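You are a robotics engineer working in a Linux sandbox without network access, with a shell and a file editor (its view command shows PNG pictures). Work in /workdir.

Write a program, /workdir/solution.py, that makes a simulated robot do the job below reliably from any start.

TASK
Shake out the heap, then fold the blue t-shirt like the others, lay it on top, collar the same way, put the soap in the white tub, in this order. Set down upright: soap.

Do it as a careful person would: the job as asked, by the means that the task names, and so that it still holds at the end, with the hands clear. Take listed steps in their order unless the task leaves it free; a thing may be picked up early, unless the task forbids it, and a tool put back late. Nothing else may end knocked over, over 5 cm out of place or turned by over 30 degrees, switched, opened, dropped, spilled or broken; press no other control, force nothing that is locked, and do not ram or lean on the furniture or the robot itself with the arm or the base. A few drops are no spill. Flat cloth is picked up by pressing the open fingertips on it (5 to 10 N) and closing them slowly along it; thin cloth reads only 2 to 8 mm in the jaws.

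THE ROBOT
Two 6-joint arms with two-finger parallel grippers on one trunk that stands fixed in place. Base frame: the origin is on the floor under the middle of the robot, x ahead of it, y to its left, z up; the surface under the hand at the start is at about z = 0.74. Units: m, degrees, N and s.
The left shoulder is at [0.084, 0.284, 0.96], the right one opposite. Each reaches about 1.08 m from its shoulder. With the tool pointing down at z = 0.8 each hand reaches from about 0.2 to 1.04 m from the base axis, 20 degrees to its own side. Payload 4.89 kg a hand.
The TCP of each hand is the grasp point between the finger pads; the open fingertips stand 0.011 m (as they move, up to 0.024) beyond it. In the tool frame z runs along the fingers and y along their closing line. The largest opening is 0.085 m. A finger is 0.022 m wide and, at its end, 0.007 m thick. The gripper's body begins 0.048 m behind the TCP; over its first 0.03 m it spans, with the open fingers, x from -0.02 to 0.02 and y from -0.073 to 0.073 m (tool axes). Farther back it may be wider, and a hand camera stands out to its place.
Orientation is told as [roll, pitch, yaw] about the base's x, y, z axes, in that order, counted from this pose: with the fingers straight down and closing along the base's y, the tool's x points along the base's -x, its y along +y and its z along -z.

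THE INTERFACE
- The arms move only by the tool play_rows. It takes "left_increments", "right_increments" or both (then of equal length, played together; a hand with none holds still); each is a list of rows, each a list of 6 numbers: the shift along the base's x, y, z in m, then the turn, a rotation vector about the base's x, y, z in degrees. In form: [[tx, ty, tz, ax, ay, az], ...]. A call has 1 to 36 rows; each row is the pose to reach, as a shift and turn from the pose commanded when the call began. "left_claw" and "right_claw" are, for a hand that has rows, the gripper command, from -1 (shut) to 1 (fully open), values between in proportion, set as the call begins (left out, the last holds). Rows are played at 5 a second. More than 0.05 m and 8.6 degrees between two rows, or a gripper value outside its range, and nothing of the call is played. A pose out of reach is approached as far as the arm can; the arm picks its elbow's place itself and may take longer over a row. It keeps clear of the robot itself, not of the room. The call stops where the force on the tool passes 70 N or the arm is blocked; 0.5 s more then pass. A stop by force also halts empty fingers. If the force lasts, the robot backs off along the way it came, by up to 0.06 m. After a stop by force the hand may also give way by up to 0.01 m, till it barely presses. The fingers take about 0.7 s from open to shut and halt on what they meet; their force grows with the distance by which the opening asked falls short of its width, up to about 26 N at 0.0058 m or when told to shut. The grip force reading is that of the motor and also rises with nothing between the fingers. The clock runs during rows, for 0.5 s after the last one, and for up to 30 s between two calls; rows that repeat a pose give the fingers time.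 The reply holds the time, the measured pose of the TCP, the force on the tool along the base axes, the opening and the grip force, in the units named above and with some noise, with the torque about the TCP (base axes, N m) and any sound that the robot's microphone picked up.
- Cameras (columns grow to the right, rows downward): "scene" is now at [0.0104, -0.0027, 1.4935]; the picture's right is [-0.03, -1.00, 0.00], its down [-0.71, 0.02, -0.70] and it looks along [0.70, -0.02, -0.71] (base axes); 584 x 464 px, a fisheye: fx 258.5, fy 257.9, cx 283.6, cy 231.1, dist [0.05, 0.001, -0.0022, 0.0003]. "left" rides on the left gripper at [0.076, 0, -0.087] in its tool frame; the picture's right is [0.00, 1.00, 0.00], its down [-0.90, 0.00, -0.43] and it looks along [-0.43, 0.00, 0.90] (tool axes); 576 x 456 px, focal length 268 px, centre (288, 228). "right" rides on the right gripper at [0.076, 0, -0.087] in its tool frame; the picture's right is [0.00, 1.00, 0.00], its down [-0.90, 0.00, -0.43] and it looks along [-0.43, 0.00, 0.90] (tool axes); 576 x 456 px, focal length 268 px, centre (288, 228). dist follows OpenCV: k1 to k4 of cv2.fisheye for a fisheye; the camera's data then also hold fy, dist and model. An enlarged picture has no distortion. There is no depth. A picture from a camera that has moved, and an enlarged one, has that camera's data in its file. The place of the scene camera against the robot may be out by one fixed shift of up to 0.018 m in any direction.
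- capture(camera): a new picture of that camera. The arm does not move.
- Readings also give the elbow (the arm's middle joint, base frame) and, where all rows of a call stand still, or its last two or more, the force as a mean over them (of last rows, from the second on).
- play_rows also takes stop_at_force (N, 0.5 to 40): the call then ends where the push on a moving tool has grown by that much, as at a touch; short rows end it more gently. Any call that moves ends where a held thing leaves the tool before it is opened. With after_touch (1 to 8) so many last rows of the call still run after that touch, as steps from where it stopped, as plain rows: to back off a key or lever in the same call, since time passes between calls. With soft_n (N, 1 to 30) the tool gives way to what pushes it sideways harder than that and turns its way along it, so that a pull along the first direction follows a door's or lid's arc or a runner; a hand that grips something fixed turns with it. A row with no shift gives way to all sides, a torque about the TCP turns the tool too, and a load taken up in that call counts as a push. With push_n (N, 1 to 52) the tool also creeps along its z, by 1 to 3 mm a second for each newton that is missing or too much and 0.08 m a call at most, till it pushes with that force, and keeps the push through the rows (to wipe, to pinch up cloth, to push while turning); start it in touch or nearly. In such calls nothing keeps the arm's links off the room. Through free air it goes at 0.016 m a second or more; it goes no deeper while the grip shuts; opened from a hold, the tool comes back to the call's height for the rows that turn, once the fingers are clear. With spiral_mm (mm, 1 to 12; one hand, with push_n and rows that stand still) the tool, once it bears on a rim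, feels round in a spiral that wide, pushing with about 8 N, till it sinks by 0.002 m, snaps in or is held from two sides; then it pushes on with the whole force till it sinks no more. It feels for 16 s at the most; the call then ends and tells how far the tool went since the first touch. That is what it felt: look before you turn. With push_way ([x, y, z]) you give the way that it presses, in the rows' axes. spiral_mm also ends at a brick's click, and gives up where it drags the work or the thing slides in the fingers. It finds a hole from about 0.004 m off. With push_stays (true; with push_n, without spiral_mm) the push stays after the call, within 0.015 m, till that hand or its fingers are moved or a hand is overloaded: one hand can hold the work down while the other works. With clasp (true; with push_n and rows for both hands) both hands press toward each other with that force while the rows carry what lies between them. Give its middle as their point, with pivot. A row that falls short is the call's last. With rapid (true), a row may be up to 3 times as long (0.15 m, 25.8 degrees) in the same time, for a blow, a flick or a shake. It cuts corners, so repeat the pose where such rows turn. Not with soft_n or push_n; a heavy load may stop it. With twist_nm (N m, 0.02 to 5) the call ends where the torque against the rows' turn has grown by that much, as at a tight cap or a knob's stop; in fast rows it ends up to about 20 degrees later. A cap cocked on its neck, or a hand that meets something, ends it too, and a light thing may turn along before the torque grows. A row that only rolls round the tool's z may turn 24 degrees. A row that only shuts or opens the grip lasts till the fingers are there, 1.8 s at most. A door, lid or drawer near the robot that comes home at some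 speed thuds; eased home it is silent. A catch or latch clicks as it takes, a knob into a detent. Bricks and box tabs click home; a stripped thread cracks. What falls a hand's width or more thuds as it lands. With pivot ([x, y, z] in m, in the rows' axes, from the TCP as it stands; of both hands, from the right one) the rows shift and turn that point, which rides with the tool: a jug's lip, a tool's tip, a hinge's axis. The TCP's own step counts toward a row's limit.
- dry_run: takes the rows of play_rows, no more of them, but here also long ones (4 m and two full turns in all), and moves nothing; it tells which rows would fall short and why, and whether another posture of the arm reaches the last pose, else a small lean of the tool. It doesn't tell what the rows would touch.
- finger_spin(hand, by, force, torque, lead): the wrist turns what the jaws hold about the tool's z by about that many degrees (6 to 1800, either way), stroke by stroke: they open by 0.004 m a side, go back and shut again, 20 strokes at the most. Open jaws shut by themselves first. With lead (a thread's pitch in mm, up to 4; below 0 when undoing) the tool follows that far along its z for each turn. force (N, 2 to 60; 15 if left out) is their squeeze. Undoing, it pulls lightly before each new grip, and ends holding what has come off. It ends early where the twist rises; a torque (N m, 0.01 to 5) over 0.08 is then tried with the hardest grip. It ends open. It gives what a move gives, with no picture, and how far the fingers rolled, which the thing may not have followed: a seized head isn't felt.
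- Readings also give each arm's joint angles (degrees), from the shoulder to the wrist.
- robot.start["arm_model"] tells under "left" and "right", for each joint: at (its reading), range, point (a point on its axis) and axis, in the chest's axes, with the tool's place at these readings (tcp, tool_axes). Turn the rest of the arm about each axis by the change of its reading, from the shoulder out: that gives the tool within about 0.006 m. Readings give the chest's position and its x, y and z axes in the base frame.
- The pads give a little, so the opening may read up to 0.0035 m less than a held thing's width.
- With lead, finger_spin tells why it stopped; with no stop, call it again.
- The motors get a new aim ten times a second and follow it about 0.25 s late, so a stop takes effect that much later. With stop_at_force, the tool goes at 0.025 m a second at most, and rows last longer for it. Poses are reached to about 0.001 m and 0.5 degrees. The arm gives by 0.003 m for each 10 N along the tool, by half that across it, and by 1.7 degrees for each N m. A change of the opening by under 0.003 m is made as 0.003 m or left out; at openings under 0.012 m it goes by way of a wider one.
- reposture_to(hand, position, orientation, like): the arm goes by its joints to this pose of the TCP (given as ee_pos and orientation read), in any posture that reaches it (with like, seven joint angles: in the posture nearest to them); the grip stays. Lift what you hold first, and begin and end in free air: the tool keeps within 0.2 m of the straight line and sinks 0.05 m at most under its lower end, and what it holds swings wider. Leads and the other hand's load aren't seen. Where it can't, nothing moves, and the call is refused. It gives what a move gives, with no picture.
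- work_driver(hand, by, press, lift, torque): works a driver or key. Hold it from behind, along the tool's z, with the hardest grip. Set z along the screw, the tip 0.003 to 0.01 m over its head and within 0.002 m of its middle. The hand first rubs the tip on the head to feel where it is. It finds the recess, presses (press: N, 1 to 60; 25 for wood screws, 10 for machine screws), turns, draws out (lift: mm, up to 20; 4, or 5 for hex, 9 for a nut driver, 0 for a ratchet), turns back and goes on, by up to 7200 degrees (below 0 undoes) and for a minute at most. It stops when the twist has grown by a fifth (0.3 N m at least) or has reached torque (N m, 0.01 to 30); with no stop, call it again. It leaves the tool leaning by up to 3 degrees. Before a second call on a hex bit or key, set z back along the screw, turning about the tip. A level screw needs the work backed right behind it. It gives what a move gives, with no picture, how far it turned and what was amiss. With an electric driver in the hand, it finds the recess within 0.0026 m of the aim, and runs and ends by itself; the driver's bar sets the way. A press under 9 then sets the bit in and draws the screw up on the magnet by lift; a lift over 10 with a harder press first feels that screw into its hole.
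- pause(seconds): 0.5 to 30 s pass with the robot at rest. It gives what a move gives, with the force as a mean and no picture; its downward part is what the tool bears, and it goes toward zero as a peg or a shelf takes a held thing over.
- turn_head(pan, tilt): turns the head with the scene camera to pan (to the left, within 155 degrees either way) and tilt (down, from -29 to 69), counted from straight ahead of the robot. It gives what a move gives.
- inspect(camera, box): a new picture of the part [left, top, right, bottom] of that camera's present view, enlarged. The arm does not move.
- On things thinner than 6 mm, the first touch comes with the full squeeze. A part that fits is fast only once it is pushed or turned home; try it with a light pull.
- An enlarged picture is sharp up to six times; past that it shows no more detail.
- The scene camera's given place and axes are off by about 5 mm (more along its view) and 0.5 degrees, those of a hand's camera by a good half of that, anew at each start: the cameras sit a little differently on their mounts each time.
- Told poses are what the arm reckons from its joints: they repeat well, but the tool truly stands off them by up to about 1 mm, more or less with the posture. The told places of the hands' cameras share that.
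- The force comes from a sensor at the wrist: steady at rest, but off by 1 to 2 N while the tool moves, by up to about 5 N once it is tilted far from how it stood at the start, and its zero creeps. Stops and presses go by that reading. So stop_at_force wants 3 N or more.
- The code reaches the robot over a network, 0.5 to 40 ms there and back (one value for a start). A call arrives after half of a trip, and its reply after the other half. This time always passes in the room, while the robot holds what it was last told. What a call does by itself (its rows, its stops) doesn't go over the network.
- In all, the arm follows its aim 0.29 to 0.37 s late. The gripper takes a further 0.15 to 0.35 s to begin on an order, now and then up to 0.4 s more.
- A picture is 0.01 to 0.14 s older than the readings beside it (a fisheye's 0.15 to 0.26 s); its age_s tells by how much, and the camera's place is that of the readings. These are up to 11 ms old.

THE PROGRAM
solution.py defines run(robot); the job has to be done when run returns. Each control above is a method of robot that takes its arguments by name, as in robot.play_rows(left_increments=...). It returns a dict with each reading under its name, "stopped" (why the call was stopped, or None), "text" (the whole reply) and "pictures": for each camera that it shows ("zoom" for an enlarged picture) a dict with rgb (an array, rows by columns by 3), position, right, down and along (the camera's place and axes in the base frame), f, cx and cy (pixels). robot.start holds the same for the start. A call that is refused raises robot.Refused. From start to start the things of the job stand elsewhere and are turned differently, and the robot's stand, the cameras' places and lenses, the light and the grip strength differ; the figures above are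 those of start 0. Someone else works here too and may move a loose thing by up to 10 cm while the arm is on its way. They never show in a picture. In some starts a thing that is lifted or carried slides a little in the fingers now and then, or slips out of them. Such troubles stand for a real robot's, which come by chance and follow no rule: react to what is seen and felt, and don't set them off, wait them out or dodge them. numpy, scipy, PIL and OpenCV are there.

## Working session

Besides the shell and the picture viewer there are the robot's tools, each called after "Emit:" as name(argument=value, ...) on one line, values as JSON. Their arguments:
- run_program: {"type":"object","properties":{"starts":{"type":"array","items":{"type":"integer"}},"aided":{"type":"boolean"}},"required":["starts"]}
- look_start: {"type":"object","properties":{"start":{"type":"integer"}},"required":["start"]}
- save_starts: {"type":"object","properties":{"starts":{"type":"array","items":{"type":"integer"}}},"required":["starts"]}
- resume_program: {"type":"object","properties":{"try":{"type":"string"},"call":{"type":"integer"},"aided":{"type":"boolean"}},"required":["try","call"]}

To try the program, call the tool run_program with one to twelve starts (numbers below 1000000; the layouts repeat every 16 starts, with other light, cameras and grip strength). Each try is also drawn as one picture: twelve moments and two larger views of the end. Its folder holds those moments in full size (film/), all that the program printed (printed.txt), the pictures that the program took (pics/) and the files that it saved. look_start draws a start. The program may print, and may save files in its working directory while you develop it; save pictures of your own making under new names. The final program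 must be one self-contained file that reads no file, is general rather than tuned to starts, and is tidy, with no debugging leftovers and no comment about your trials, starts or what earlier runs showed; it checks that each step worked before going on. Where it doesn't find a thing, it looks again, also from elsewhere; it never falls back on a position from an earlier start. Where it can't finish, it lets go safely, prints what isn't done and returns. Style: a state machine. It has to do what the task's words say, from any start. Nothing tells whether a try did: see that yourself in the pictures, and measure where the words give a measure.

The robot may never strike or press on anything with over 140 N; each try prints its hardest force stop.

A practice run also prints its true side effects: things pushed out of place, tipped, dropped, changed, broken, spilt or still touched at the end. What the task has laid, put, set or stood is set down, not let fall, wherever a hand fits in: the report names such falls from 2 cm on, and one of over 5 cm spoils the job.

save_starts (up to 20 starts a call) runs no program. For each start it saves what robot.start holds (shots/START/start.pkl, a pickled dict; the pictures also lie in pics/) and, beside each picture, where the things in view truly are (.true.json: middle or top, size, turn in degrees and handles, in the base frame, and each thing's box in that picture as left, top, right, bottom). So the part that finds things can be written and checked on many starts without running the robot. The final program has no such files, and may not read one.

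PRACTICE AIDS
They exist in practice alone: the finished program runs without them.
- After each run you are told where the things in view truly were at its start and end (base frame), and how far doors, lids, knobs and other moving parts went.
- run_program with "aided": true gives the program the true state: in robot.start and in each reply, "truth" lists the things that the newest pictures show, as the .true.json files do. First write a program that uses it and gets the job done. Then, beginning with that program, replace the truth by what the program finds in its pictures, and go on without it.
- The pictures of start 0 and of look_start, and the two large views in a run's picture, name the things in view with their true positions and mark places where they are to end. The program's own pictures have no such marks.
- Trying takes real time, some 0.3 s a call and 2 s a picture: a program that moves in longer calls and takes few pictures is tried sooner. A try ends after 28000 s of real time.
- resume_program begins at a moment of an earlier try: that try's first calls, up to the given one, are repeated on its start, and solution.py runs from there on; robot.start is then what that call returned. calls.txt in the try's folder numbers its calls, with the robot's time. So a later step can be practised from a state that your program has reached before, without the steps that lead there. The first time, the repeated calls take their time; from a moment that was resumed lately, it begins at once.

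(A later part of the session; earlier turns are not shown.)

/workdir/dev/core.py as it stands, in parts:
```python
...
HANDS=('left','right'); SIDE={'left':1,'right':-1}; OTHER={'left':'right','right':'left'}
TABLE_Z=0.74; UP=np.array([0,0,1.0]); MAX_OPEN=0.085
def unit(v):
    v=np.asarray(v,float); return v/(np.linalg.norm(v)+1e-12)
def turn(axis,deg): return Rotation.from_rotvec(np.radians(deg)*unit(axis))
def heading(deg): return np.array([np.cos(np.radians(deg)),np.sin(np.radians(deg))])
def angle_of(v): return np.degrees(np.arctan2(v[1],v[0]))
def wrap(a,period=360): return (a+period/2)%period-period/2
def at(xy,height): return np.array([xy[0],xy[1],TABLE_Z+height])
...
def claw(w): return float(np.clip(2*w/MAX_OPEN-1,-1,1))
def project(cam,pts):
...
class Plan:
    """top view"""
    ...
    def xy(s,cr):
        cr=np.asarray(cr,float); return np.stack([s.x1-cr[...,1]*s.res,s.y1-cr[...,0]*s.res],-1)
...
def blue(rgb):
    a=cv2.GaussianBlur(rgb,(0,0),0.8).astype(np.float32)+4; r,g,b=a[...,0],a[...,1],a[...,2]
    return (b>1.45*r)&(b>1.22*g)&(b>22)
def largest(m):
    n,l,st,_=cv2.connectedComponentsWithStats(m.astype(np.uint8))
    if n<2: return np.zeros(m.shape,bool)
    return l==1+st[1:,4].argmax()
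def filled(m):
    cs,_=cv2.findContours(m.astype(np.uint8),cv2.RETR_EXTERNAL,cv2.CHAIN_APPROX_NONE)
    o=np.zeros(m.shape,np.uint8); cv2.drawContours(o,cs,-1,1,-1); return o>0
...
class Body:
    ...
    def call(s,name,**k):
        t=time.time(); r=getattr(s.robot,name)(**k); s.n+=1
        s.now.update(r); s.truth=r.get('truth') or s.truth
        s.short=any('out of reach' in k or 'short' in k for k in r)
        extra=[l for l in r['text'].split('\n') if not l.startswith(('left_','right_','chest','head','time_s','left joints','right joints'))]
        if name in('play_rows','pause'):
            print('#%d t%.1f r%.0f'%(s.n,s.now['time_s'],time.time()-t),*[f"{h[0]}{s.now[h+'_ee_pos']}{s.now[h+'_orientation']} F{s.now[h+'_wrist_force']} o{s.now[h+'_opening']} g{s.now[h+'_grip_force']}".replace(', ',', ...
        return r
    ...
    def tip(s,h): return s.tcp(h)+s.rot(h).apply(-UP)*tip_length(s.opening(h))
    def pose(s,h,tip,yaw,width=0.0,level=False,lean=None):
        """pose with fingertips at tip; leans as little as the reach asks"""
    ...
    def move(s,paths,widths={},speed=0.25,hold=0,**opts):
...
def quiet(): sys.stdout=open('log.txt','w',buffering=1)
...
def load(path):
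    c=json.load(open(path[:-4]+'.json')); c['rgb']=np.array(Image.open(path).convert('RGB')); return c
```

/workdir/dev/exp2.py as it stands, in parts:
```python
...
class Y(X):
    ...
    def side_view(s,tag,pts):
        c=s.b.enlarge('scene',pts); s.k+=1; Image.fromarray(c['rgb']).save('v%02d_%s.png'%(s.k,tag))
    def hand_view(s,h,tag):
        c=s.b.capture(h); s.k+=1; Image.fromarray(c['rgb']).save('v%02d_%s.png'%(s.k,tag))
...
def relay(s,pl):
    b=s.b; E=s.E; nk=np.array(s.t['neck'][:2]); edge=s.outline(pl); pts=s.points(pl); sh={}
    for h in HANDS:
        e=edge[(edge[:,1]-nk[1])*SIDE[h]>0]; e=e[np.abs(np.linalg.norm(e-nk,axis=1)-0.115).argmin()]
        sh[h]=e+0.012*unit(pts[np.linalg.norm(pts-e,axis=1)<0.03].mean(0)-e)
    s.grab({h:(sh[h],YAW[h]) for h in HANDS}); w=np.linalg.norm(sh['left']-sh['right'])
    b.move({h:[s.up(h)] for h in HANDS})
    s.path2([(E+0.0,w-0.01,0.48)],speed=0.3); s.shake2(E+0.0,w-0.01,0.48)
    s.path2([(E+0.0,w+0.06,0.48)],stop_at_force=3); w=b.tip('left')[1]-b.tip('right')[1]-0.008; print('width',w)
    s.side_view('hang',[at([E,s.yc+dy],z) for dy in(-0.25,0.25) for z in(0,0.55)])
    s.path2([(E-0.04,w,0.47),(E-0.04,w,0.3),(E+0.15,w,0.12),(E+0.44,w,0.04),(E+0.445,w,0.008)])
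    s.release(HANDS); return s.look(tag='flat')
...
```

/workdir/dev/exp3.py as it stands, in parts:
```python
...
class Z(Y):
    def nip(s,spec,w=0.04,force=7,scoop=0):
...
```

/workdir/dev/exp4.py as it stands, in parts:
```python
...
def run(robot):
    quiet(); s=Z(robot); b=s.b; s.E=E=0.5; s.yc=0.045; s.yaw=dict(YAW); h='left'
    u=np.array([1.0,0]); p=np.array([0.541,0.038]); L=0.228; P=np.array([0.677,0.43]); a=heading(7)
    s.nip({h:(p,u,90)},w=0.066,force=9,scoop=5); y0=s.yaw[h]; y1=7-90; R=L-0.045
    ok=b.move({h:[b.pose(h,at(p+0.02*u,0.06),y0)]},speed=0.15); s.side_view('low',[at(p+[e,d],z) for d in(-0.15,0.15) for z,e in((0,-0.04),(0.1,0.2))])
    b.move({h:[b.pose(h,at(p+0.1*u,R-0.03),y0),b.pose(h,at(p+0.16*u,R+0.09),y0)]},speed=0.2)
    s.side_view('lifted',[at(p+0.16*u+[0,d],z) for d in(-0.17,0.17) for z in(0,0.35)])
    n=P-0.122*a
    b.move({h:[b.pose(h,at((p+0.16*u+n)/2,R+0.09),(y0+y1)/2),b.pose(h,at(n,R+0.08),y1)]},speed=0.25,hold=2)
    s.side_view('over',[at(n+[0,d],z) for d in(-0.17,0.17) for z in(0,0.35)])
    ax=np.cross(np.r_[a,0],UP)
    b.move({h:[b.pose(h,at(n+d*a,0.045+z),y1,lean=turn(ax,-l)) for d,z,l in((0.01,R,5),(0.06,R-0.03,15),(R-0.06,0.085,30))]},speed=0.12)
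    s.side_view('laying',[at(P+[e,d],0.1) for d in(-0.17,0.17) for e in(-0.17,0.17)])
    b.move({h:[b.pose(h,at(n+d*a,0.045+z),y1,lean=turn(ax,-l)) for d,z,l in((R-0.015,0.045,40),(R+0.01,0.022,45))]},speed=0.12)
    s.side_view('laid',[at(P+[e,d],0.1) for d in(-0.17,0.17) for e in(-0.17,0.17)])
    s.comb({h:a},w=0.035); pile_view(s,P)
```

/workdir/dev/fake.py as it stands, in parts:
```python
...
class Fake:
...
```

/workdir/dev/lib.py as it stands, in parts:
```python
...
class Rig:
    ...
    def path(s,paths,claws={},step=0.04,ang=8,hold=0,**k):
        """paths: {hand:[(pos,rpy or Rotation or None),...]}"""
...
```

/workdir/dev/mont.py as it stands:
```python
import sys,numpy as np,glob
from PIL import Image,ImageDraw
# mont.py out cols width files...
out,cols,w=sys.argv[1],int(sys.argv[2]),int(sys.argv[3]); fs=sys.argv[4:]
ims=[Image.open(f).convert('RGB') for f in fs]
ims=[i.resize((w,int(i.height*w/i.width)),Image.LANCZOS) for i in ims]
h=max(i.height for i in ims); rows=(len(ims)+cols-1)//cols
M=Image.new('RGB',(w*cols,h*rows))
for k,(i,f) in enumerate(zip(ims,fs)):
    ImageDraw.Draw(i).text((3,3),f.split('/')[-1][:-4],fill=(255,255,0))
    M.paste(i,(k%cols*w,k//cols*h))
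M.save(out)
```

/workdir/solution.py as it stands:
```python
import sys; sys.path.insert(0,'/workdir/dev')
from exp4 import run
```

```bash
cd /workdir; python dev/mont.py dev/v/m.png 4 450 runs/013_start4/v*.png; cut -c1-200 runs/013_start4/log.txt | sed 's/np.float64//g'
```

```text
#1 t152.6 r1 l[0.5949,0.0673,0.9893][-3.1,2.7,161.9] F[0.7,0.6,0.7] o0.066 g0.1 left hand out of reach, approached as far as the arm can: row 7 (row 7: joint 6 at its end (1 is at the shoulder); short
#2 t153.8 r1 l[0.5952,0.0671,0.9784][-3.2,2.6,162.0] F[0.3,0.4,0.7] o0.066 g0.1
#3 t155.5 r1 l[0.5952,0.0672,0.9755][-3.2,2.6,162.0] F[0.4,0.4,0.7] o0.0 g19.2
#4 t157.1 r1 l[0.5944,0.0671,0.9756][-3.2,2.6,162.0] F[0.7,0.6,0.4] o0.0 g19.3 left hand out of reach, approached as far as the arm can: row 1 (row 1: joint 6 at its end (1 is at the shoulder); short 
#7 t158.2 r1 l[0.5944,0.066,0.9755][-3.2,2.6,162.0] F[0.8,0.6,0.3] o0.0 g19.4 left hand out of reach, approached as far as the arm can: row 1 (row 1: joint 6 at its end (1 is at the shoulder); short b
#10 t159.2 r1 l[0.5943,0.0651,0.9755][-3.7,2.4,161.5] F[0.5,0.9,0.2] o0.0 g19.3 left hand out of reach, approached as far as the arm can: row 1 (row 1: joint 6 at its end (1 is at the shoulder); short
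#13 t164.9 r3 l[0.6897,0.4316,0.8903][-30.0,0.3,-82.8] F[-1.2,-0.4,-0.1] o0.0 g19.1
#16 t166.9 r1 l[0.7641,0.4405,0.8242][-44.9,-0.1,-83.1] F[-1.7,-0.1,-0.2] o0.0 g19.4
#19 t168.6 r1 l[0.7639,0.4405,0.8246][-44.9,-0.1,-83.1] F[-1.7,-0.2,-0.2] o0.0348 g0.0
#20 t170.0 r1 l[0.8094,0.4465,0.9074][-31.0,-1.6,-83.4] F[-1.2,-0.2,-0.5] o0.0348 g0.1
#21 t171.8 r1 l[0.6772,0.4498,1.1112][-0.1,0.2,-89.8] F[0.5,-0.1,-0.2] o0.0848 g0.1
{'name': 'blue t-shirt', 'centre': [0.63, 0.048, 0.754], 'corners': [[0.511, 0.153, 0.742], [0.52, -0.055, 0.761], [0.73, -0.063, 0.757], [0.737, 0.158, 0.761]], 'top_z': 0.783, 'own_corners': [[0.529
```

View /workdir/dev/v/m.png

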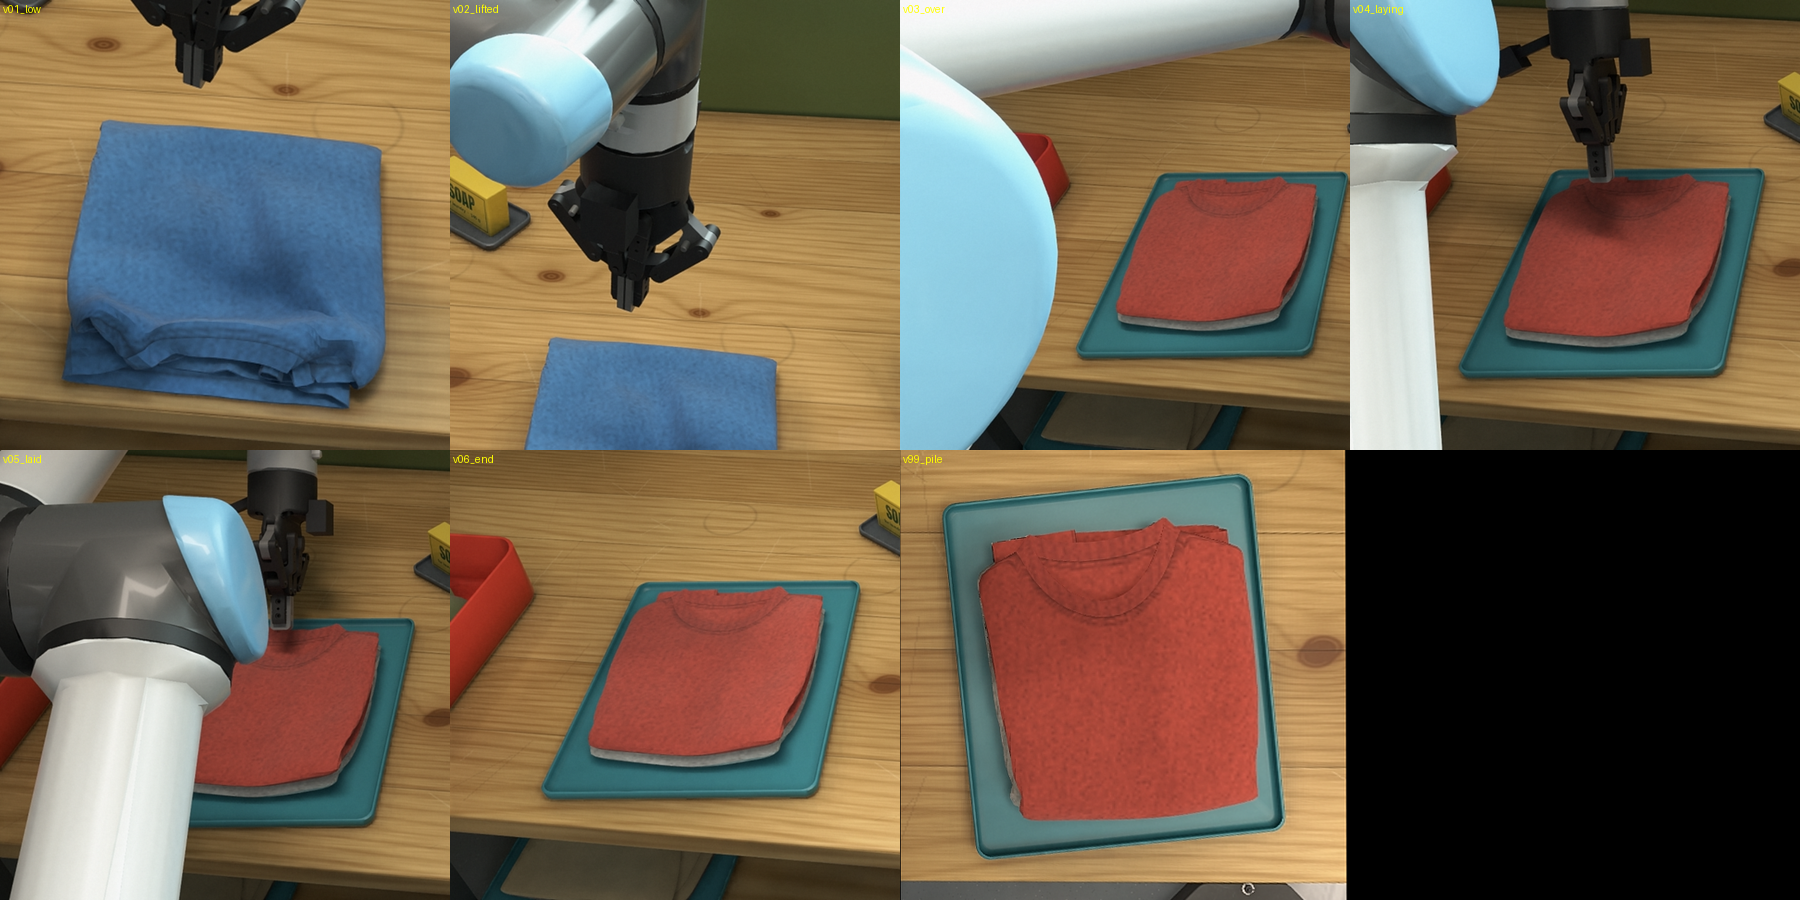

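```bash
cd /workdir; python - <<'E'
p='dev/exp4.py'; t=open(p).read()
t=t.replace("    s.nip({h:(p,u,90)}","    b.move({h:[b.pose(h,at(p+0.05*u,0.3),0)]},speed=0.5)\n    s.nip({h:(p,u,90)}")
t=t.replace("; s.side_view('over',","; s.side_view('over',")
t=t.replace("    s.side_view('over',[at(n+[0,d],z) for d in(-0.17,0.17) for z in(0,0.35)])\n","    s.hand_view('right','over')\n")
t=t.replace("    n=P-0.122*a\n","    n=P-0.122*a; s.hand_view('right','lifted')\n")
t=t.replace("    u=np.array([1.0,0]); p=","    b.move({'right':[b.pose('right',at([0.66,-0.22],0.2),90,lean=turn([1,0,0],85))]},speed=0.5)\n    u=np.array([1.0,0]); p=")
open(p,'w').write(t)
E
```

```text
(no output)
```

Emit:
resume_program(try="012_start4", call=95, aided=true)

```text
start 4: the program ran to its end; ended at 181 s after 27 calls; force stops 0; side effects: none; picture: runs/014_start4/film.png
truly, at the start (base frame, m): blue t-shirt middle [0.747, 0.01, 0.775], its own corners (two of the hem, then the upper outer ends) [[0.828, 0.005, 0.742], [0.752, -0.013, 0.741], [0.73, 0.108, 0.741], [0.808, -0.063, 0.743]], the middle of its top edge [0.656, 0.063, 0.741], 17% lying open; soap middle [0.943, 0.281, 0.772], turned 53.0 degrees; wash tub top [0.706, -0.36, 0.744], turned -68.0 degrees; white tub middle [0.706, -0.36, 0.777], turned -68.0 degrees
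truly, at the end (base frame, m): blue t-shirt middle [0.67, 0.424, 0.808], its own corners (two of the hem, then the upper outer ends) [[0.757, 0.398, 0.796], [0.777, 0.468, 0.806], [0.646, 0.434, 0.805], [0.654, 0.404, 0.815]], the middle of its top edge [0.782, 0.448, 0.813], 21% lying open; soap middle [0.943, 0.281, 0.772], turned 53.0 degrees; wash tub top [0.706, -0.36, 0.744], turned -68.0 degrees; white tub middle [0.706, -0.36, 0.777], turned -68.0 degrees; folded red t-shirt middle [0.677, 0.43, 0.775], turned -83.0 degrees; folded white t-shirt middle [0.687, 0.438, 0.754], turned -85.0 degrees; t-shirt tray middle [0.681, 0.431, 0.746], turned -84.0 degrees
```

```bash
cd /workdir; python dev/mont.py dev/v/m.png 4 450 runs/014_start4/v*.png; cut -c1-170 runs/014_start4/log.txt | sed 's/np.float64//g'
```

```text
#1 t152.3 r1 r[0.6599,-0.2435,0.9431][0.3,-84.7,89.5] F[-4.6,1.4,1.9] o0.0852 g0.0
#2 t154.1 r1 l[0.5912,0.0375,1.0641][-0.1,0.2,0.3] F[0.1,0.5,0.4] o0.0848 g0.1
#3 t156.6 r3 l[0.5397,0.0384,0.7673][-4.9,-0.1,89.9] F[0.1,0.5,0.8] o0.066 g0.0
#4 t157.8 r4 l[0.54,0.038,0.7606][-4.7,0.0,89.8] F[-0.7,1.0,6.6] o0.0668 g1.6
#5 t160.6 r14 l[0.5419,0.0375,0.767][-5.7,0.0,89.9] F[2.8,1.8,11.8] o0.0071 g14.3
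#6 t161.9 r7 l[0.5593,0.0388,0.8198][0.8,0.1,89.8] F[0.4,0.2,-0.5] o0.0068 g13.8
#9 t164.4 r11 l[0.7006,0.0379,1.0361][0.3,0.0,90.2] F[-0.1,0.1,-0.7] o0.0068 g13.8
#13 t171.2 r31 l[0.5562,0.4152,1.0276][-0.2,0.1,-83.1] F[0.3,-0.2,-0.5] o0.0065 g13.2
#15 t174.0 r15 l[0.6887,0.4311,0.8909][-30.0,0.0,-82.7] F[-1.2,-0.9,0.2] o0.0065 g12.9
#18 t175.9 r13 l[0.7655,0.4406,0.8245][-45.0,-0.4,-83.2] F[-2.8,-1.1,0.9] o0.006 g12.7
#21 t177.4 r8 l[0.7653,0.4408,0.824][-45.1,-0.4,-83.2] F[-2.2,-0.3,0.1] o0.0352 g0.1
#22 t178.8 r7 l[0.8108,0.4467,0.9073][-31.1,-1.4,-83.5] F[-1.3,-0.3,-0.3] o0.0352 g0.0
#23 t180.4 r1 l[0.676,0.4495,1.1121][0.2,0.1,-89.8] F[-0.1,0.8,0.0] o0.0852 g0.1
{'name': 'blue t-shirt', 'centre': [0.67, 0.424, 0.808], 'corners': [[0.565, 0.486, 0.797], [0.581, 0.34, 0.791], [0.768, 0.365, 0.789], [0.773, 0.506, 0.818]], 'top_z': 
```

View /workdir/dev/v/m.png

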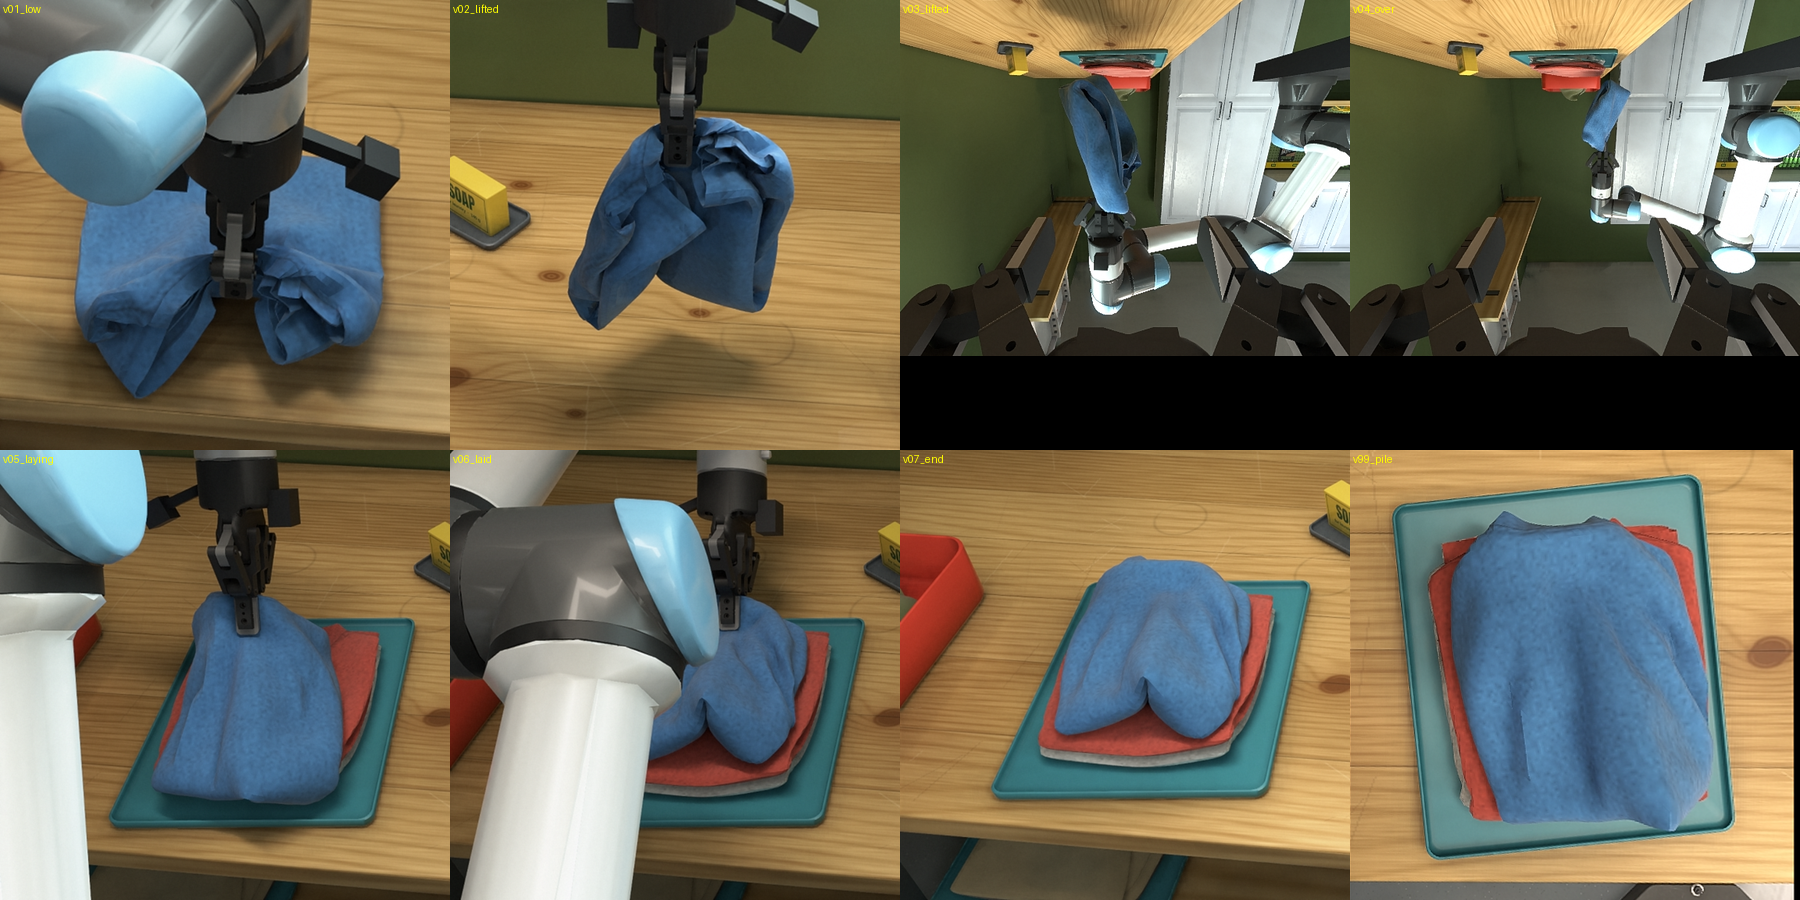

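```bash
cd /workdir; python - <<'E'
import pickle,numpy as np
np.set_printoptions(precision=3,suppress=True)
s=pickle.load(open('shots/0/start.pkl','rb'))
for h in('left','right'):
    m=s['arm_model'][h]; print(h,{k:np.array(v) for k,v in m.items()})
print([k for k in s])
E
cat dev/kin.py | head -40
```

```text
left {'at': array([-10.08,  13.56,   0.  ,  90.89, 104.44,  89.99, -10.06]), 'range': array([[-170.,  170.],
       [ -95.,  112.],
       [   0.,    0.],
       [   2.,  164.],
       [ -66.,  273.],
       [-170.,  170.],
       [-175.,  175.]]), 'point': array([[0.06 , 0.42 , 0.   ],
       [0.084, 0.284, 0.   ],
       [0.084, 0.284, 0.   ],
       [0.159, 0.43 , 0.413],
       [0.533, 0.497, 0.315],
       [0.555, 0.372, 0.315],
       [0.654, 0.39 , 0.215]]), 'axis': array([[ 0.   ,  0.   , -1.   ],
       [-0.175,  0.985,  0.   ],
       [ 0.   ,  0.   ,  0.   ],
       [-0.175,  0.985,  0.   ],
       [ 0.175, -0.985,  0.   ],
       [ 0.985,  0.175, -0.   ],
       [ 0.   ,  0.   ,  1.   ]]), 'slides': array([False, False, False, False, False, False, False]), 'tcp': array([0.654, 0.389, 0.073]), 'tool_axes': array([[-1., -0.,  0.],
       [-0.,  1., -0.],
       [-0., -0., -1.]])}
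right {'at': array([ 21.67,  14.23,   0.  ,  89.73, 104.08,  90.11,  21.62]), 'range': array([[-170.,  170.],
       [ -95.,  112.],
       [   0.,    0.],
       [   2.,  164.],
       [ -66.,  273.],
       [-170.,  170.],
       [-175.,  175.]]), 'point': array([[ 0.06 , -0.42 ,  0.   ],
       [ 0.009, -0.292,  0.   ],
       [ 0.009, -0.292,  0.   ],
       [ 0.154, -0.375,  0.412],
       [ 0.508, -0.234,  0.317],
       [ 0.461, -0.116,  0.317],
       [ 0.554, -0.08 ,  0.218]]), 'axis': array([[ 0.   ,  0.   ,  1.   ],
       [-0.369,  0.929,  0.   ],
       [ 0.   ,  0.   ,  0.   ],
       [-0.369,  0.929,  0.   ],
       [ 0.369, -0.929,  0.   ],
       [-0.929, -0.369, -0.002],
       [ 0.003, -0.001, -1.   ]]), 'slides': array([False, False, False, False, False, False, False]), 'tcp': array([ 0.555, -0.08 ,  0.076]), 'tool_axes': array([[-1.   , -0.001, -0.003],
       [-0.001,  1.   , -0.001],
       [ 0.003, -0.001, -1.   ]])}
['stopped', 'text', 'time_s', 'left_ee_pos', 'left_orientation', 'left_wrist_force', 'left_wrist_torque', 'left_opening', 'left_grip_force', 'left_joint angles', 'left_elbow', 'right_ee_pos', 'right_orientation', 'right_wrist_force', 'right_wrist_torque', 'right_opening', 'right_grip_force', 'right_joint angles', 'right_elbow', 'chest position', 'chest axes', 'head pan, tilt', 'pictures', 'arm_model']
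import numpy as np,pickle
from scipy.spatial.transform import Rotation as R
R0=np.diag([-1.,1,-1])
class Arm:
    def __init__(s,m,chest=(0,0,0.96)):
        idx=[0,1,3,4,5,6]
        s.q0=np.radians(np.array(m['at'])[idx]); s.rng=np.radians(np.array(m['range'])[idx])
        s.P=np.array(m['point'])[idx]+chest; s.A=np.array(m['axis'])[idx]; s.A/=np.linalg.norm(s.A,axis=1)[:,None]
        s.tcp=np.array(m['tcp'])+chest; s.T=np.array(m['tool_axes']).T
    def fk(s,q):
        M=np.eye(3); t=np.zeros(3); P=[];A=[]
        for i in range(6):
            p=M@s.P[i]+t; a=M@s.A[i]; P.append(p);A.append(a)
            r=R.from_rotvec(a*(q[i]-s.q0[i])).as_matrix()
            M=r@M; t=r@(t-p)+p
        return M@s.tcp+t, M@s.T, np.array(P),np.array(A)
    def ik(s,p,T,q,it=40):
        q=q.copy()
        for _ in range(it):
            x,M,P,A=s.fk(q)
            e=np.r_[p-x,0.3*R.from_matrix(T@M.T).as_rotvec()]
            if np.linalg.norm(e)<2e-4: break
            J=np.r_[np.cross(A,x-P).T,0.3*A.T]
            dq=J.T@np.linalg.solve(J@J.T+1e-4*np.eye(6),e)
            dq*=min(1,0.3/np.abs(dq).max())
            q=np.clip(q+dq,s.rng[:,0],s.rng[:,1])
        return q,np.linalg.norm(e)
    def follow(s,p,T,q=None,n=12):
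        q=s.q0.copy() if q is None else q
        x,M,_,_=s.fk(q); rv=R.from_matrix(T@M.T).as_rotvec(); worst=0
        for i in range(1,n+1):
            q,e=s.ik(x+(np.array(p)-x)*i/n,R.from_rotvec(rv*i/n).as_matrix()@M,q); worst=max(worst,e)
        return q,e,worst
def arms():
    d=pickle.load(open('/workdir/shots/0/start.pkl','rb'))
    return {h:Arm(d['arm_model'][h]) for h in('left','right')}
def T(rpy): return R.from_euler('xyz',rpy,degrees=True).as_matrix()@R0
```

```bash
cd /workdir; cat > dev/body.py <<'E'
import numpy as np, cv2, time, os, re, sys, json, pickle
from scipy.spatial.transform import Rotation
from PIL import Image
from core import HANDS,SIDE,OTHER,TABLE_Z,UP,MAX_OPEN,unit,turn,heading,angle_of,wrap,at,claw,project,Plan,blue,largest,filled,quiet,startno,load
TIP=0.024
YAW_MID={'left':-16,'right':35}
def perp(v): return np.array([-v[1],v[0]])
def tip_length(w): return TIP-0.013*(w/MAX_OPEN)**2.3
def pose(xy,height,yaw,lean=(0,0)): return np.array([xy[0],xy[1],height,yaw,lean[0],lean[1]],float)
def rotation(p): return Rotation.from_rotvec([p[5],-p[4],0],degrees=True)*Rotation.from_rotvec([0,0,p[3]],degrees=True)
def tool(p):
    r=rotation(p); return at(p,p[2])+TIP*r.apply(UP),r
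class Halt(Exception): pass
class Arm:
    def __init__(s,m,chest):
        p=np.array(m['point'])+chest; n=unit(m['axis'][1]); flat=lambda v:np.linalg.norm(v-(v@n)*n)
        s.base=p[0]; s.upper=flat(p[3]-p[1]); s.fore=flat(p[4]-p[3]); s.offset=(p[5]-p[0])@n
        z=np.array(m['tool_axes'][2]); d=np.array(m['tcp'])+chest-p[5]; s.tool=d@z; s.link=np.linalg.norm(d-s.tool*z)
    def wrist(s,p):
        tcp,rot=tool(p); z=rot.apply(-UP); w3=tcp-s.tool*z-s.base
        pan=np.arctan2(w3[1],w3[0])-np.arcsin(np.clip(s.offset/np.hypot(*w3[:2]),-1,1))
        n=np.array([-np.sin(pan),np.cos(pan),0]); w2=w3+s.link*unit(np.cross(n,z))
        return w2-(w2@n)*n,w2,w3,tcp-s.base
    def slack(s,p): return s.upper+s.fore-np.linalg.norm(s.wrist(p)[0])
    def fit(s,p):
        out=unit(p[:2]-s.base[:2]); best=(-1,p)
        for tilt in range(0,80):
            q=p+np.r_[0,0,0,0,tilt*out]; sl=s.slack(q)
            if sl>best[0]: best=(sl,q)
            if sl>0.01: break
        return best[1]
    def bones(s,p):
        w=s.wrist(p); d=min(np.linalg.norm(w[0]),s.upper+s.fore-1e-4); a=unit(w[0]); k=(s.upper**2-s.fore**2+d*d)/(2*d)
        pts=np.array([k*a+np.sqrt(s.upper**2-k*k)*unit(UP-a*a[2]),*w])+s.base
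        return np.concatenate([np.linspace(a,b,n) for a,b,n in zip(pts,pts[1:],(20,7,6,12))])
def gap(arms,poses):
    a,b=(arms[h].bones(poses[h]) for h in HANDS); return np.linalg.norm(a[:,None]-b,axis=2).min()
class Body:
    def __init__(s,robot):
        s.robot=robot; s.now=dict(robot.start); s.truth=robot.start.get('truth'); s.n=0
        s.arms={h:Arm(robot.start['arm_model'][h],np.array([0,0,0.96])) for h in HANDS}
        if 'left_ee_pos' not in s.now: s.call('pause',seconds=0.5)
    def call(s,name,**k):
        t=time.time(); r=getattr(s.robot,name)(**k); s.n+=1
        s.now.update(r); s.truth=r.get('truth') or s.truth
        s.short=any('out of reach' in k for k in r)
        extra=[l for l in r['text'].split('\n') if not l.startswith(('left_','right_','chest','head','time_s','left joints','right joints','stops so'))]
        if name in('play_rows','pause'):
            f=lambda h:'%s(%.3f %.3f %.3f|%.0f %.0f %.0f) F%.0f,%.0f,%.0f o%.1f g%.0f'%(h[0],*s.pose(h),*s.now[h+'_wrist_force'],s.opening(h)*1000,s.now[h+'_grip_force'])
            print('#%d t%.0f'%(s.n,s.now['time_s']),*[f(h) for h in HANDS if h+'_increments' in k],*extra)
        return r
    def opening(s,h): return s.now[h+'_opening']
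    def pose(s,h):
        r=Rotation.from_euler('xyz',s.now[h+'_orientation'],degrees=True); z=r.apply(-UP)
        lean=unit(z[:2])*np.degrees(np.arccos(np.clip(-z[2],-1,1)))
        yaw=(rotation(pose((0,0),0,0,lean)).inv()*r).as_rotvec(degrees=True)[2]; tip=s.now[h+'_ee_pos']+TIP*z
        return pose(tip,tip[2]-TABLE_Z,YAW_MID[h]+wrap(yaw-YAW_MID[h]),lean)
    def rows(s,paths,speed):
        legs={h:[s.pose(h),*p] for h,p in paths.items()}; count=max(map(len,legs.values()))
        keys=np.array([l+[l[-1]]*(count-len(l)) for l in legs.values()]).swapaxes(0,1); rows=[keys[0]]
        def between(a,b,v):
            d=b-a; size=max(np.linalg.norm(d[:,:3],axis=1).max()+TIP*np.radians(np.linalg.norm(d[:,4:],axis=1).max()),1e-6)
            n=max(size/(v/5*0.998),np.linalg.norm(d[:,3:],axis=1).max()/(8.4*max(1,v/0.25)))
            return np.linspace(a,b,int(np.ceil(n))+1)[1:]
        for a,b,v in zip(keys,keys[1:],np.broadcast_to(speed,count-1)):
            for row in between(a,b,v):
                rows+=list(between(rows[-1],np.array([s.arms[h].fit(p) for h,p in zip(legs,row)]),0.25 if v<=0.25 else 0.75))
        return np.array(rows)
    def move(s,paths,widths={},speed=0.25,hold=0,**opts):
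        rows=s.rows(paths,speed); rows=np.concatenate([rows,*[rows[-1:]]*hold])
        if np.max(speed)>0.25: opts['rapid']=True
        here={h:s.pose(h) for h in HANDS}; g=min(gap(s.arms,{**here,**dict(zip(paths,r))}) for r in rows)
        if g<0.13: print('gap %.3f'%g)
        for i in range(0,len(rows)-1,36):
            a=dict(opts)
            for k,h in enumerate(paths):
                p0,r0=tool(rows[i,k])
                a[h+'_increments']=[[*(p-p0).tolist(),*(r*r0.inv()).as_rotvec(degrees=True).tolist()] for p,r in map(tool,rows[i+1:i+37,k])]
                if i==0 and h in widths: a[h+'_claw']=claw(widths[h])
            r=s.call('play_rows',**a)
            if r['stopped'] and 'stop_at_force' in opts: return
            if r['stopped'] or s.short: raise Halt(r['stopped'] or 'short')
    def still(s,hands,rows,width=None,**opts):
        a={h+'_increments':[[0.0]*6]*rows for h in hands}
        if width is not None: a.update({h+'_claw':claw(width) for h in hands})
        return s.call('play_rows',**a,**opts)
    def capture(s,c): return s.call('capture',camera=c)['pictures'][c]
    def enlarge(s,c,pts):
        cam=s.capture(c); H,W=cam['rgb'].shape[:2]; uv=project(cam,pts)
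        lo=np.clip(uv.min(0),0,[W-20,H-20]); hi=np.clip(uv.max(0),lo+20,[W,H])
        return s.call('inspect',camera=c,box=[int(v) for v in(*lo,*hi)])['pictures']['zoom']
    def thing(s,name):
        for t in s.truth or []:
            if t['name']==name: return t
def arms():
    d=pickle.load(open('/workdir/shots/0/start.pkl','rb')); return {h:Arm(d['arm_model'][h],np.array([0,0,0.96])) for h in HANDS}
E
cd dev; python - <<'E'
from body import *
A=arms(); G=lambda l,r:round(gap(A,{'left':A['left'].fit(l),'right':A['right'].fit(r)}),3)
print('blocked',G(pose((0.767,0.1106),0.02,-90,(-24,0)),pose((0.574,0.104),0.022,-90,(24,0))))
print('A left fold',G(pose((0.844,0.244),0,0),pose((0.545,0.2),0,0)),G(pose((0.84,0.063),0.01,0,(3,29)),pose((0.543,0.114),0.01,0,(0,30))))
print('A right fold',G(pose((0.535,-0.09),0,0),pose((0.846,-0.143),0,0)),G(pose((0.535,-0.02),0.01,0,(0,-30)),pose((0.846,0.03),0.01,0,(15,-21))))
print('hems',G(pose((0.542,0.12),0.01,0),pose((0.54,-0.02),0.01,0)))
for E in(0.35,0.5):
  for yc in(0.0,0.1,0.2):
    print('B',E,yc,'left fold',[G(pose((E+0.45,yc+a),0,0,(0,l)),pose((E+0.16,yc+b),0,0,(0,m))) for a,b,l,m in((0.15,0.19,0,0),(0.15,0.19,0,20),(0.06,0.02,25,25))],
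      'right fold',[G(pose((E+0.16,yc-b),0,0,(0,-m)),pose((E+0.45,yc-a),0,0,(0,-l))) for a,b,l,m in((0.15,0.19,0,0),(0.15,0.19,0,20),(0.06,0.02,25,25))])
# reach
for z in(0.06,0.3,0.48):
    r=[]
    for d in np.arange(0.9,1.15,0.005):
        p=A['right'].fit(pose(np.array([0.06,-0.42])+d*heading(40),z,0))
        if A['right'].slack(p)>0.005: r.append((round(d,3),int(np.hypot(*p[4:]))))
    print(z,r[::5],r[-1])
E
```

```text
blocked 0.213
A left fold 0.205 0.195
A right fold 0.224 0.16
hems 0.14
B 0.35 0.0 left fold [np.float64(0.178), np.float64(0.204), np.float64(0.216)] right fold [np.float64(0.178), np.float64(0.204), np.float64(0.215)]
B 0.35 0.1 left fold [np.float64(0.155), np.float64(0.199), np.float64(0.207)] right fold [np.float64(0.195), np.float64(0.211), np.float64(0.209)]
B 0.35 0.2 left fold [np.float64(0.142), np.float64(0.196), np.float64(0.2)] right fold [np.float64(0.198), np.float64(0.218), np.float64(0.192)]
B 0.5 0.0 left fold [np.float64(0.141), np.float64(0.187), np.float64(0.142)] right fold [np.float64(0.141), np.float64(0.187), np.float64(0.142)]
B 0.5 0.1 left fold [np.float64(0.122), np.float64(0.199), np.float64(0.161)] right fold [np.float64(0.148), np.float64(0.171), np.float64(0.133)]
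B 0.5 0.2 left fold [np.float64(0.168), np.float64(0.198), np.float64(0.181)] right fold [np.float64(0.121), np.float64(0.156), np.float64(0.136)]
0.06 [(np.float64(0.9), 0), (np.float64(0.925), 3), (np.float64(0.95), 8), (np.float64(0.975), 13), (np.float64(1.0), 19), (np.float64(1.025), 26), (np.float64(1.05), 34), (np.float64(1.075), 44)] (np.float64(1.095), 60)
0.3 [(np.float64(0.9), 11), (np.float64(0.925), 15), (np.float64(0.95), 20), (np.float64(0.975), 25), (np.float64(1.0), 31), (np.float64(1.025), 37), (np.float64(1.05), 44), (np.float64(1.075), 53), (np.float64(1.1), 73)] (np.float64(1.1), 73)
0.48 [(np.float64(0.9), 28), (np.float64(0.925), 33), (np.float64(0.95), 37), (np.float64(0.975), 43), (np.float64(1.0), 48), (np.float64(1.025), 55), (np.float64(1.05), 64), (np.float64(1.075), 78)] (np.float64(1.075), 78)
```

```bash
cd /workdir/dev; python - <<'E'
t=open('body.py').read()
t=t.replace("""        pts=np.array([k*a+np.sqrt(s.upper**2-k*k)*unit(UP-a*a[2]),*w])+s.base
        return np.concatenate([np.linspace(a,b,n) for a,b,n in zip(pts,pts[1:],(20,7,6,12))])""","""        elbow=k*a+np.sqrt(s.upper**2-k*k)*unit(UP-a*a[2]); side=w[1]-w[0]
        pts=np.array([side,elbow+side,elbow,*w])+s.base
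        return np.concatenate([np.linspace(a,b,n) for a,b,n in zip(pts,pts[1:],(20,7,20,7,6,12))])""")
open('body.py','w').write(t)
E
python - <<'E'
from body import *
A=arms(); G=lambda l,r:float(round(gap(A,{'left':A['left'].fit(l),'right':A['right'].fit(r)}),3))
print('blocked',G(pose((0.767,0.1106),0.02,-90,(-24,0)),pose((0.574,0.104),0.022,-90,(24,0))))
print('A left fold',G(pose((0.844,0.244),0,0),pose((0.545,0.2),0,0)),G(pose((0.84,0.063),0.01,0,(3,29)),pose((0.543,0.114),0.01,0,(0,30))))
print('A right fold',G(pose((0.535,-0.09),0,0),pose((0.846,-0.143),0,0)),G(pose((0.535,-0.02),0.01,0,(0,-30)),pose((0.846,0.03),0.01,0,(15,-21))))
for E in(0.35,0.5):
  for yc in(0.0,0.1,0.2):
    print('B',E,yc,'left fold',[G(pose((E+0.45,yc+a),0,0,(0,l)),pose((E+0.16,yc+b),0,0,(0,m))) for a,b,l,m in((0.15,0.19,0,0),(0.15,0.19,0,20),(0.06,0.02,25,25))],
      'right fold',[G(pose((E+0.16,yc-b),0,0,(0,-m)),pose((E+0.45,yc-a),0,0,(0,-l))) for a,b,l,m in((0.15,0.19,0,0),(0.15,0.19,0,20),(0.06,0.02,25,25))])
E
```

```text
blocked 0.174
A left fold 0.205 0.195
A right fold 0.224 0.16
B 0.35 0.0 left fold [0.178, 0.204, 0.216] right fold [0.178, 0.204, 0.215]
B 0.35 0.1 left fold [0.155, 0.199, 0.207] right fold [0.195, 0.211, 0.209]
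B 0.35 0.2 left fold [0.142, 0.196, 0.2] right fold [0.198, 0.218, 0.192]
B 0.5 0.0 left fold [0.141, 0.187, 0.142] right fold [0.141, 0.187, 0.142]
B 0.5 0.1 left fold [0.122, 0.199, 0.161] right fold [0.148, 0.171, 0.133]
B 0.5 0.2 left fold [0.167, 0.198, 0.181] right fold [0.121, 0.156, 0.136]
```

```bash
cd /workdir; sed -i 's/side=w\[1\]-w\[0\]/side=(w[1]-w[0])*1.3/' dev/body.py; cat > dev/exp5.py <<'E'
from body import *
YAW={'left':-90,'right':90}
class W:
    def __init__(s,robot,E=None,yc=None): s.b=Body(robot); s.k=0; s.E=E; s.yc=yc
    def park(s,h): return pose([s.E+0.2,s.yc+SIDE[h]*0.36],0.35,YAW[h])
    def raised(s,h,z=0.14): p=s.b.pose(h); p[2]=max(p[2],z); return p
    def look(s,tag='',h='left'):
        o=OTHER[h]; s.b.move({h:[s.raised(h),pose([s.E+0.18,s.yc+SIDE[h]*0.07],0.46,YAW[h])],o:[s.raised(o),s.park(o)]},{k:MAX_OPEN for k in HANDS},speed=0.6,hold=1)
        return s.snap(tag,h)
    def snap(s,tag,h='left',height=0.004):
        b=s.b; cam=b.enlarge(h,[at([s.E+dx,s.yc+dy],0) for dx in(-0.03,0.6) for dy in(-0.28,0.28)])
        pl=Plan(cam,s.E-0.06,s.E+0.66,s.yc-0.33,s.yc+0.33,height); s.k+=1
        s.t=t=b.thing('blue t-shirt'); print('look',s.k,tag,t and (t['own_corners'],t['neck'],t['lies_open'],t['top_z']))
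        Image.fromarray(pl.rgb).save('v%02d_%s.png'%(s.k,tag)); pickle.dump(dict(cam=cam,E=s.E,yc=s.yc,truth=t,hand=h),open('v%02d_%s.pkl'%(s.k,tag),'wb'))
        pl.mask=filled(largest(blue(pl.rgb))); pl.pts=np.stack([pl.X[pl.mask],pl.Y[pl.mask]],-1)
        cs,_=cv2.findContours(pl.mask.astype(np.uint8),cv2.RETR_EXTERNAL,cv2.CHAIN_APPROX_NONE); pl.edge=pl.xy(max(cs,key=len)[:,0])
        return pl
    def view(s,tag,c,dx=0.27,dy=0.27,z=(0,)):
        cam=s.b.enlarge('scene',[at(np.array(c)+[a,e],k) for a in(-dx,dx) for e in(-dy,dy) for k in z]); s.k+=1; Image.fromarray(cam['rgb']).save('v%02d_%s.png'%(s.k,tag))
        t=s.b.thing('blue t-shirt'); print('view',s.k,tag,t and (t['own_corners'],t['neck'],t['lies_open'],t['top_z']))
    def pinch_pose(s,h,xy,inward,pref,scoop=0):
        arm=s.b.arms[h]; yaw=pref+wrap(angle_of(inward)-90-pref,180); best=None
        for d in range(-60,61,5):
            c=heading(yaw+d+90); c*=np.sign(c@inward); a=heading(yaw+d); a*=np.sign(a@(xy-arm.base[:2]))
            for tilt in range(0,40,2):
                p=pose(xy,0.02,yaw+d,tilt*a+scoop*c)
                if arm.slack(p)>0.012:
                    if best is None or abs(d)+0.9*tilt<best[0]: best=(abs(d)+0.9*tilt,p)
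                    break
        return best[1]
    def pinch(s,spec,w=0.04,force=7,scoop=0,above=0.008):
        b=s.b; P={}
        for h,(xy,inw,pref) in spec.items():
            p=s.pinch_pose(h,xy,inw,pref,scoop); z=above+tip_length(w)-TIP+0.5*w*np.sin(np.radians(scoop))+0.011*np.sin(np.radians(np.hypot(*p[4:])))
            P[h]=[np.r_[p[:2],k,p[3:]] for k in(0.08,0.08,z)]
        b.move(P,{h:w for h in spec},speed=[0.6,0.6,0.2])
        b.still(spec,3,push_n=force); b.still(spec,1,0.0,push_n=force)
        return {h:b.pose(h) for h in spec}
    def pair(s,keys,w,**k):
        return s.b.move({h:[pose([x,s.yc+SIDE[h]*w/2],z,YAW[h],(l,0)) for x,z,l in keys] for h in HANDS},**k)
def run(robot):
    quiet(); s=W(robot,0.5,0.045); b=s.b; E=s.E; pl=s.snap('start'); nk=np.array(s.t['neck'][:2]); sh={}
    for h in HANDS:
        e=pl.edge[(pl.edge[:,1]-nk[1])*SIDE[h]>0]; e=e[np.abs(np.linalg.norm(e-nk,axis=1)-0.115).argmin()]
        sh[h]=e+0.012*unit(pl.pts[np.linalg.norm(pl.pts-e,axis=1)<0.03].mean(0)-e)
    s.pinch({h:(sh[h],np.array([-1.0,0]),YAW[h]) for h in HANDS}); w=np.linalg.norm(sh['left']-sh['right'])
    s.pair([(E+0.4,0.12,25),(E+0.3,0.35,30),(E+0.3,0.5,45)],w-0.005,speed=0.35)
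    s.pair([(E+0.3,0.5,45)],w+0.05,stop_at_force=3); w=b.pose('left')[1]-b.pose('right')[1]-0.006; print('w',w)
    C=(E+0.26,s.yc); end=[(E+0.10,0.07,45),(E+0.05,0.02,45)]
    s.pair([(E+0.53,0.49,65),(E+0.53,0.44,62),(E+0.48,0.38,55)]+end,w,speed=0.25); s.view('static',C)
    for tag,keys,sp in(('A',[(E+0.39,0.5,45),(E+0.29,0.4,45),(E+0.2,0.29,45),(E+0.14,0.16,45)],0.75),
                       ('B',[(E+0.39,0.48,45),(E+0.37,0.34,45),(E+0.30,0.22,45),(E+0.2,0.12,45)],0.75),
                       ('C',[(E+0.39,0.46,45),(E+0.25,0.43,45),(E+0.2,0.29,45),(E+0.17,0.15,45)],0.75)):
        s.pair([(E+0.1,0.3,45),(E-0.05,0.5,45)],w,speed=0.4,hold=4)
        s.pair(keys+end,w,speed=[sp]*len(keys)+[0.25,0.2]); s.view(tag,C)
E
sed -i 's/exp4/exp5/' solution.py; cat > dev/dry.py <<'E'
import sys,io,contextlib,importlib,pickle,os
sys.path.insert(0,'/workdir/dev'); os.makedirs('/tmp/t',exist_ok=True); os.chdir('/tmp/t')
import fake
m=importlib.import_module(sys.argv[1]); m.quiet=lambda:None
L=[pickle.load(open('/workdir/runs/'+f,'rb')) for f in sys.argv[2:]]
f=fake.Fake(4,lambda:L[0])
for h in('left','right'): f.st[h+'_wrist_force']=[0,0,0]
m.run(f)
E
python dev/dry.py exp5 010_start4/v03_flat.pkl | grep -v "^view\|^look" | cut -c1-150
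```

```text
#3 t2 l(0.945 0.155 0.008|-90 0 -10) F0,0,0 o40.0 g0 r(0.954 -0.063 0.011|85 2 28) F0,0,0 o40.0 g0 
#4 t4 l(0.945 0.155 0.008|-90 0 -10) F0,0,0 o40.0 g0 r(0.954 -0.063 0.011|85 2 28) F0,0,0 o40.0 g0 
#5 t4 l(0.945 0.155 0.008|-90 0 -10) F0,0,0 o3.0 g0 r(0.954 -0.063 0.011|85 2 28) F0,0,0 o3.0 g0 
#6 t7 l(0.800 0.152 0.500|-90 45 0) F0,0,0 o3.0 g0 r(0.800 -0.062 0.500|90 45 -0) F0,0,0 o3.0 g0 
#7 t8 l(0.800 0.179 0.500|-90 45 0) F0,0,0 o3.0 g0 r(0.800 -0.089 0.500|90 45 -0) F0,0,0 o3.0 g0 
w 0.263
#8 t12 l(0.550 0.176 0.020|-90 45 0) F0,0,0 o3.0 g0 r(0.550 -0.086 0.020|90 45 -0) F0,0,0 o3.0 g0 
#11 t15 l(0.450 0.176 0.500|-90 45 0) F0,0,0 o3.0 g0 r(0.450 -0.086 0.500|90 45 -0) F0,0,0 o3.0 g0 
#12 t18 l(0.550 0.176 0.020|-90 45 0) F0,0,0 o3.0 g0 r(0.550 -0.086 0.020|90 45 -0) F0,0,0 o3.0 g0 
#15 t21 l(0.450 0.176 0.500|-90 45 0) F0,0,0 o3.0 g0 r(0.450 -0.086 0.500|90 45 -0) F0,0,0 o3.0 g0 
#16 t23 l(0.550 0.176 0.020|-90 45 0) F0,0,0 o3.0 g0 r(0.550 -0.086 0.020|90 45 -0) F0,0,0 o3.0 g0 
#19 t26 l(0.450 0.176 0.500|-90 45 0) F0,0,0 o3.0 g0 r(0.450 -0.086 0.500|90 45 -0) F0,0,0 o3.0 g0 
#20 t29 l(0.550 0.176 0.020|-90 45 0) F0,0,0 o3.0 g0 r(0.550 -0.086 0.020|90 45 -0) F0,0,0 o3.0 g0 
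```

Emit:
resume_program(try="010_start4", call=60, aided=true)

```text
start 4: the program ran to its end; ended at 132 s after 22 calls; force stops 0; side effects: beach tee is still touched; picture: runs/015_start4/film.png
truly, at the start (base frame, m): blue t-shirt middle [0.747, 0.01, 0.775], its own corners (two of the hem, then the upper outer ends) [[0.828, 0.005, 0.742], [0.752, -0.013, 0.741], [0.73, 0.108, 0.741], [0.808, -0.063, 0.743]], the middle of its top edge [0.656, 0.063, 0.741], 17% lying open; soap middle [0.943, 0.281, 0.772], turned 53.0 degrees; wash tub top [0.706, -0.36, 0.744], turned -68.0 degrees; white tub middle [0.706, -0.36, 0.777], turned -68.0 degrees
truly, at the end (base frame, m): blue t-shirt middle [0.72, 0.036, 0.748], its own corners (two of the hem, then the upper outer ends) [[0.96, 0.192, 0.752], [0.974, -0.105, 0.742], [0.607, -0.113, 0.741], [0.62, 0.209, 0.741]], the middle of its top edge [0.568, 0.04, 0.77], 82% lying open; soap middle [0.943, 0.281, 0.772], turned 53.0 degrees; wash tub top [0.706, -0.36, 0.744], turned -68.0 degrees; folded red t-shirt middle [0.677, 0.43, 0.775], turned -83.0 degrees; t-shirt tray middle [0.681, 0.431, 0.746], turned -84.0 degrees; folded white t-shirt middle [0.687, 0.438, 0.754], turned -85.0 degrees; white tub middle [0.706, -0.36, 0.777], turned -68.0 degrees; small dish middle [0.943, 0.281, 0.745], turned 58.0 degrees
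```

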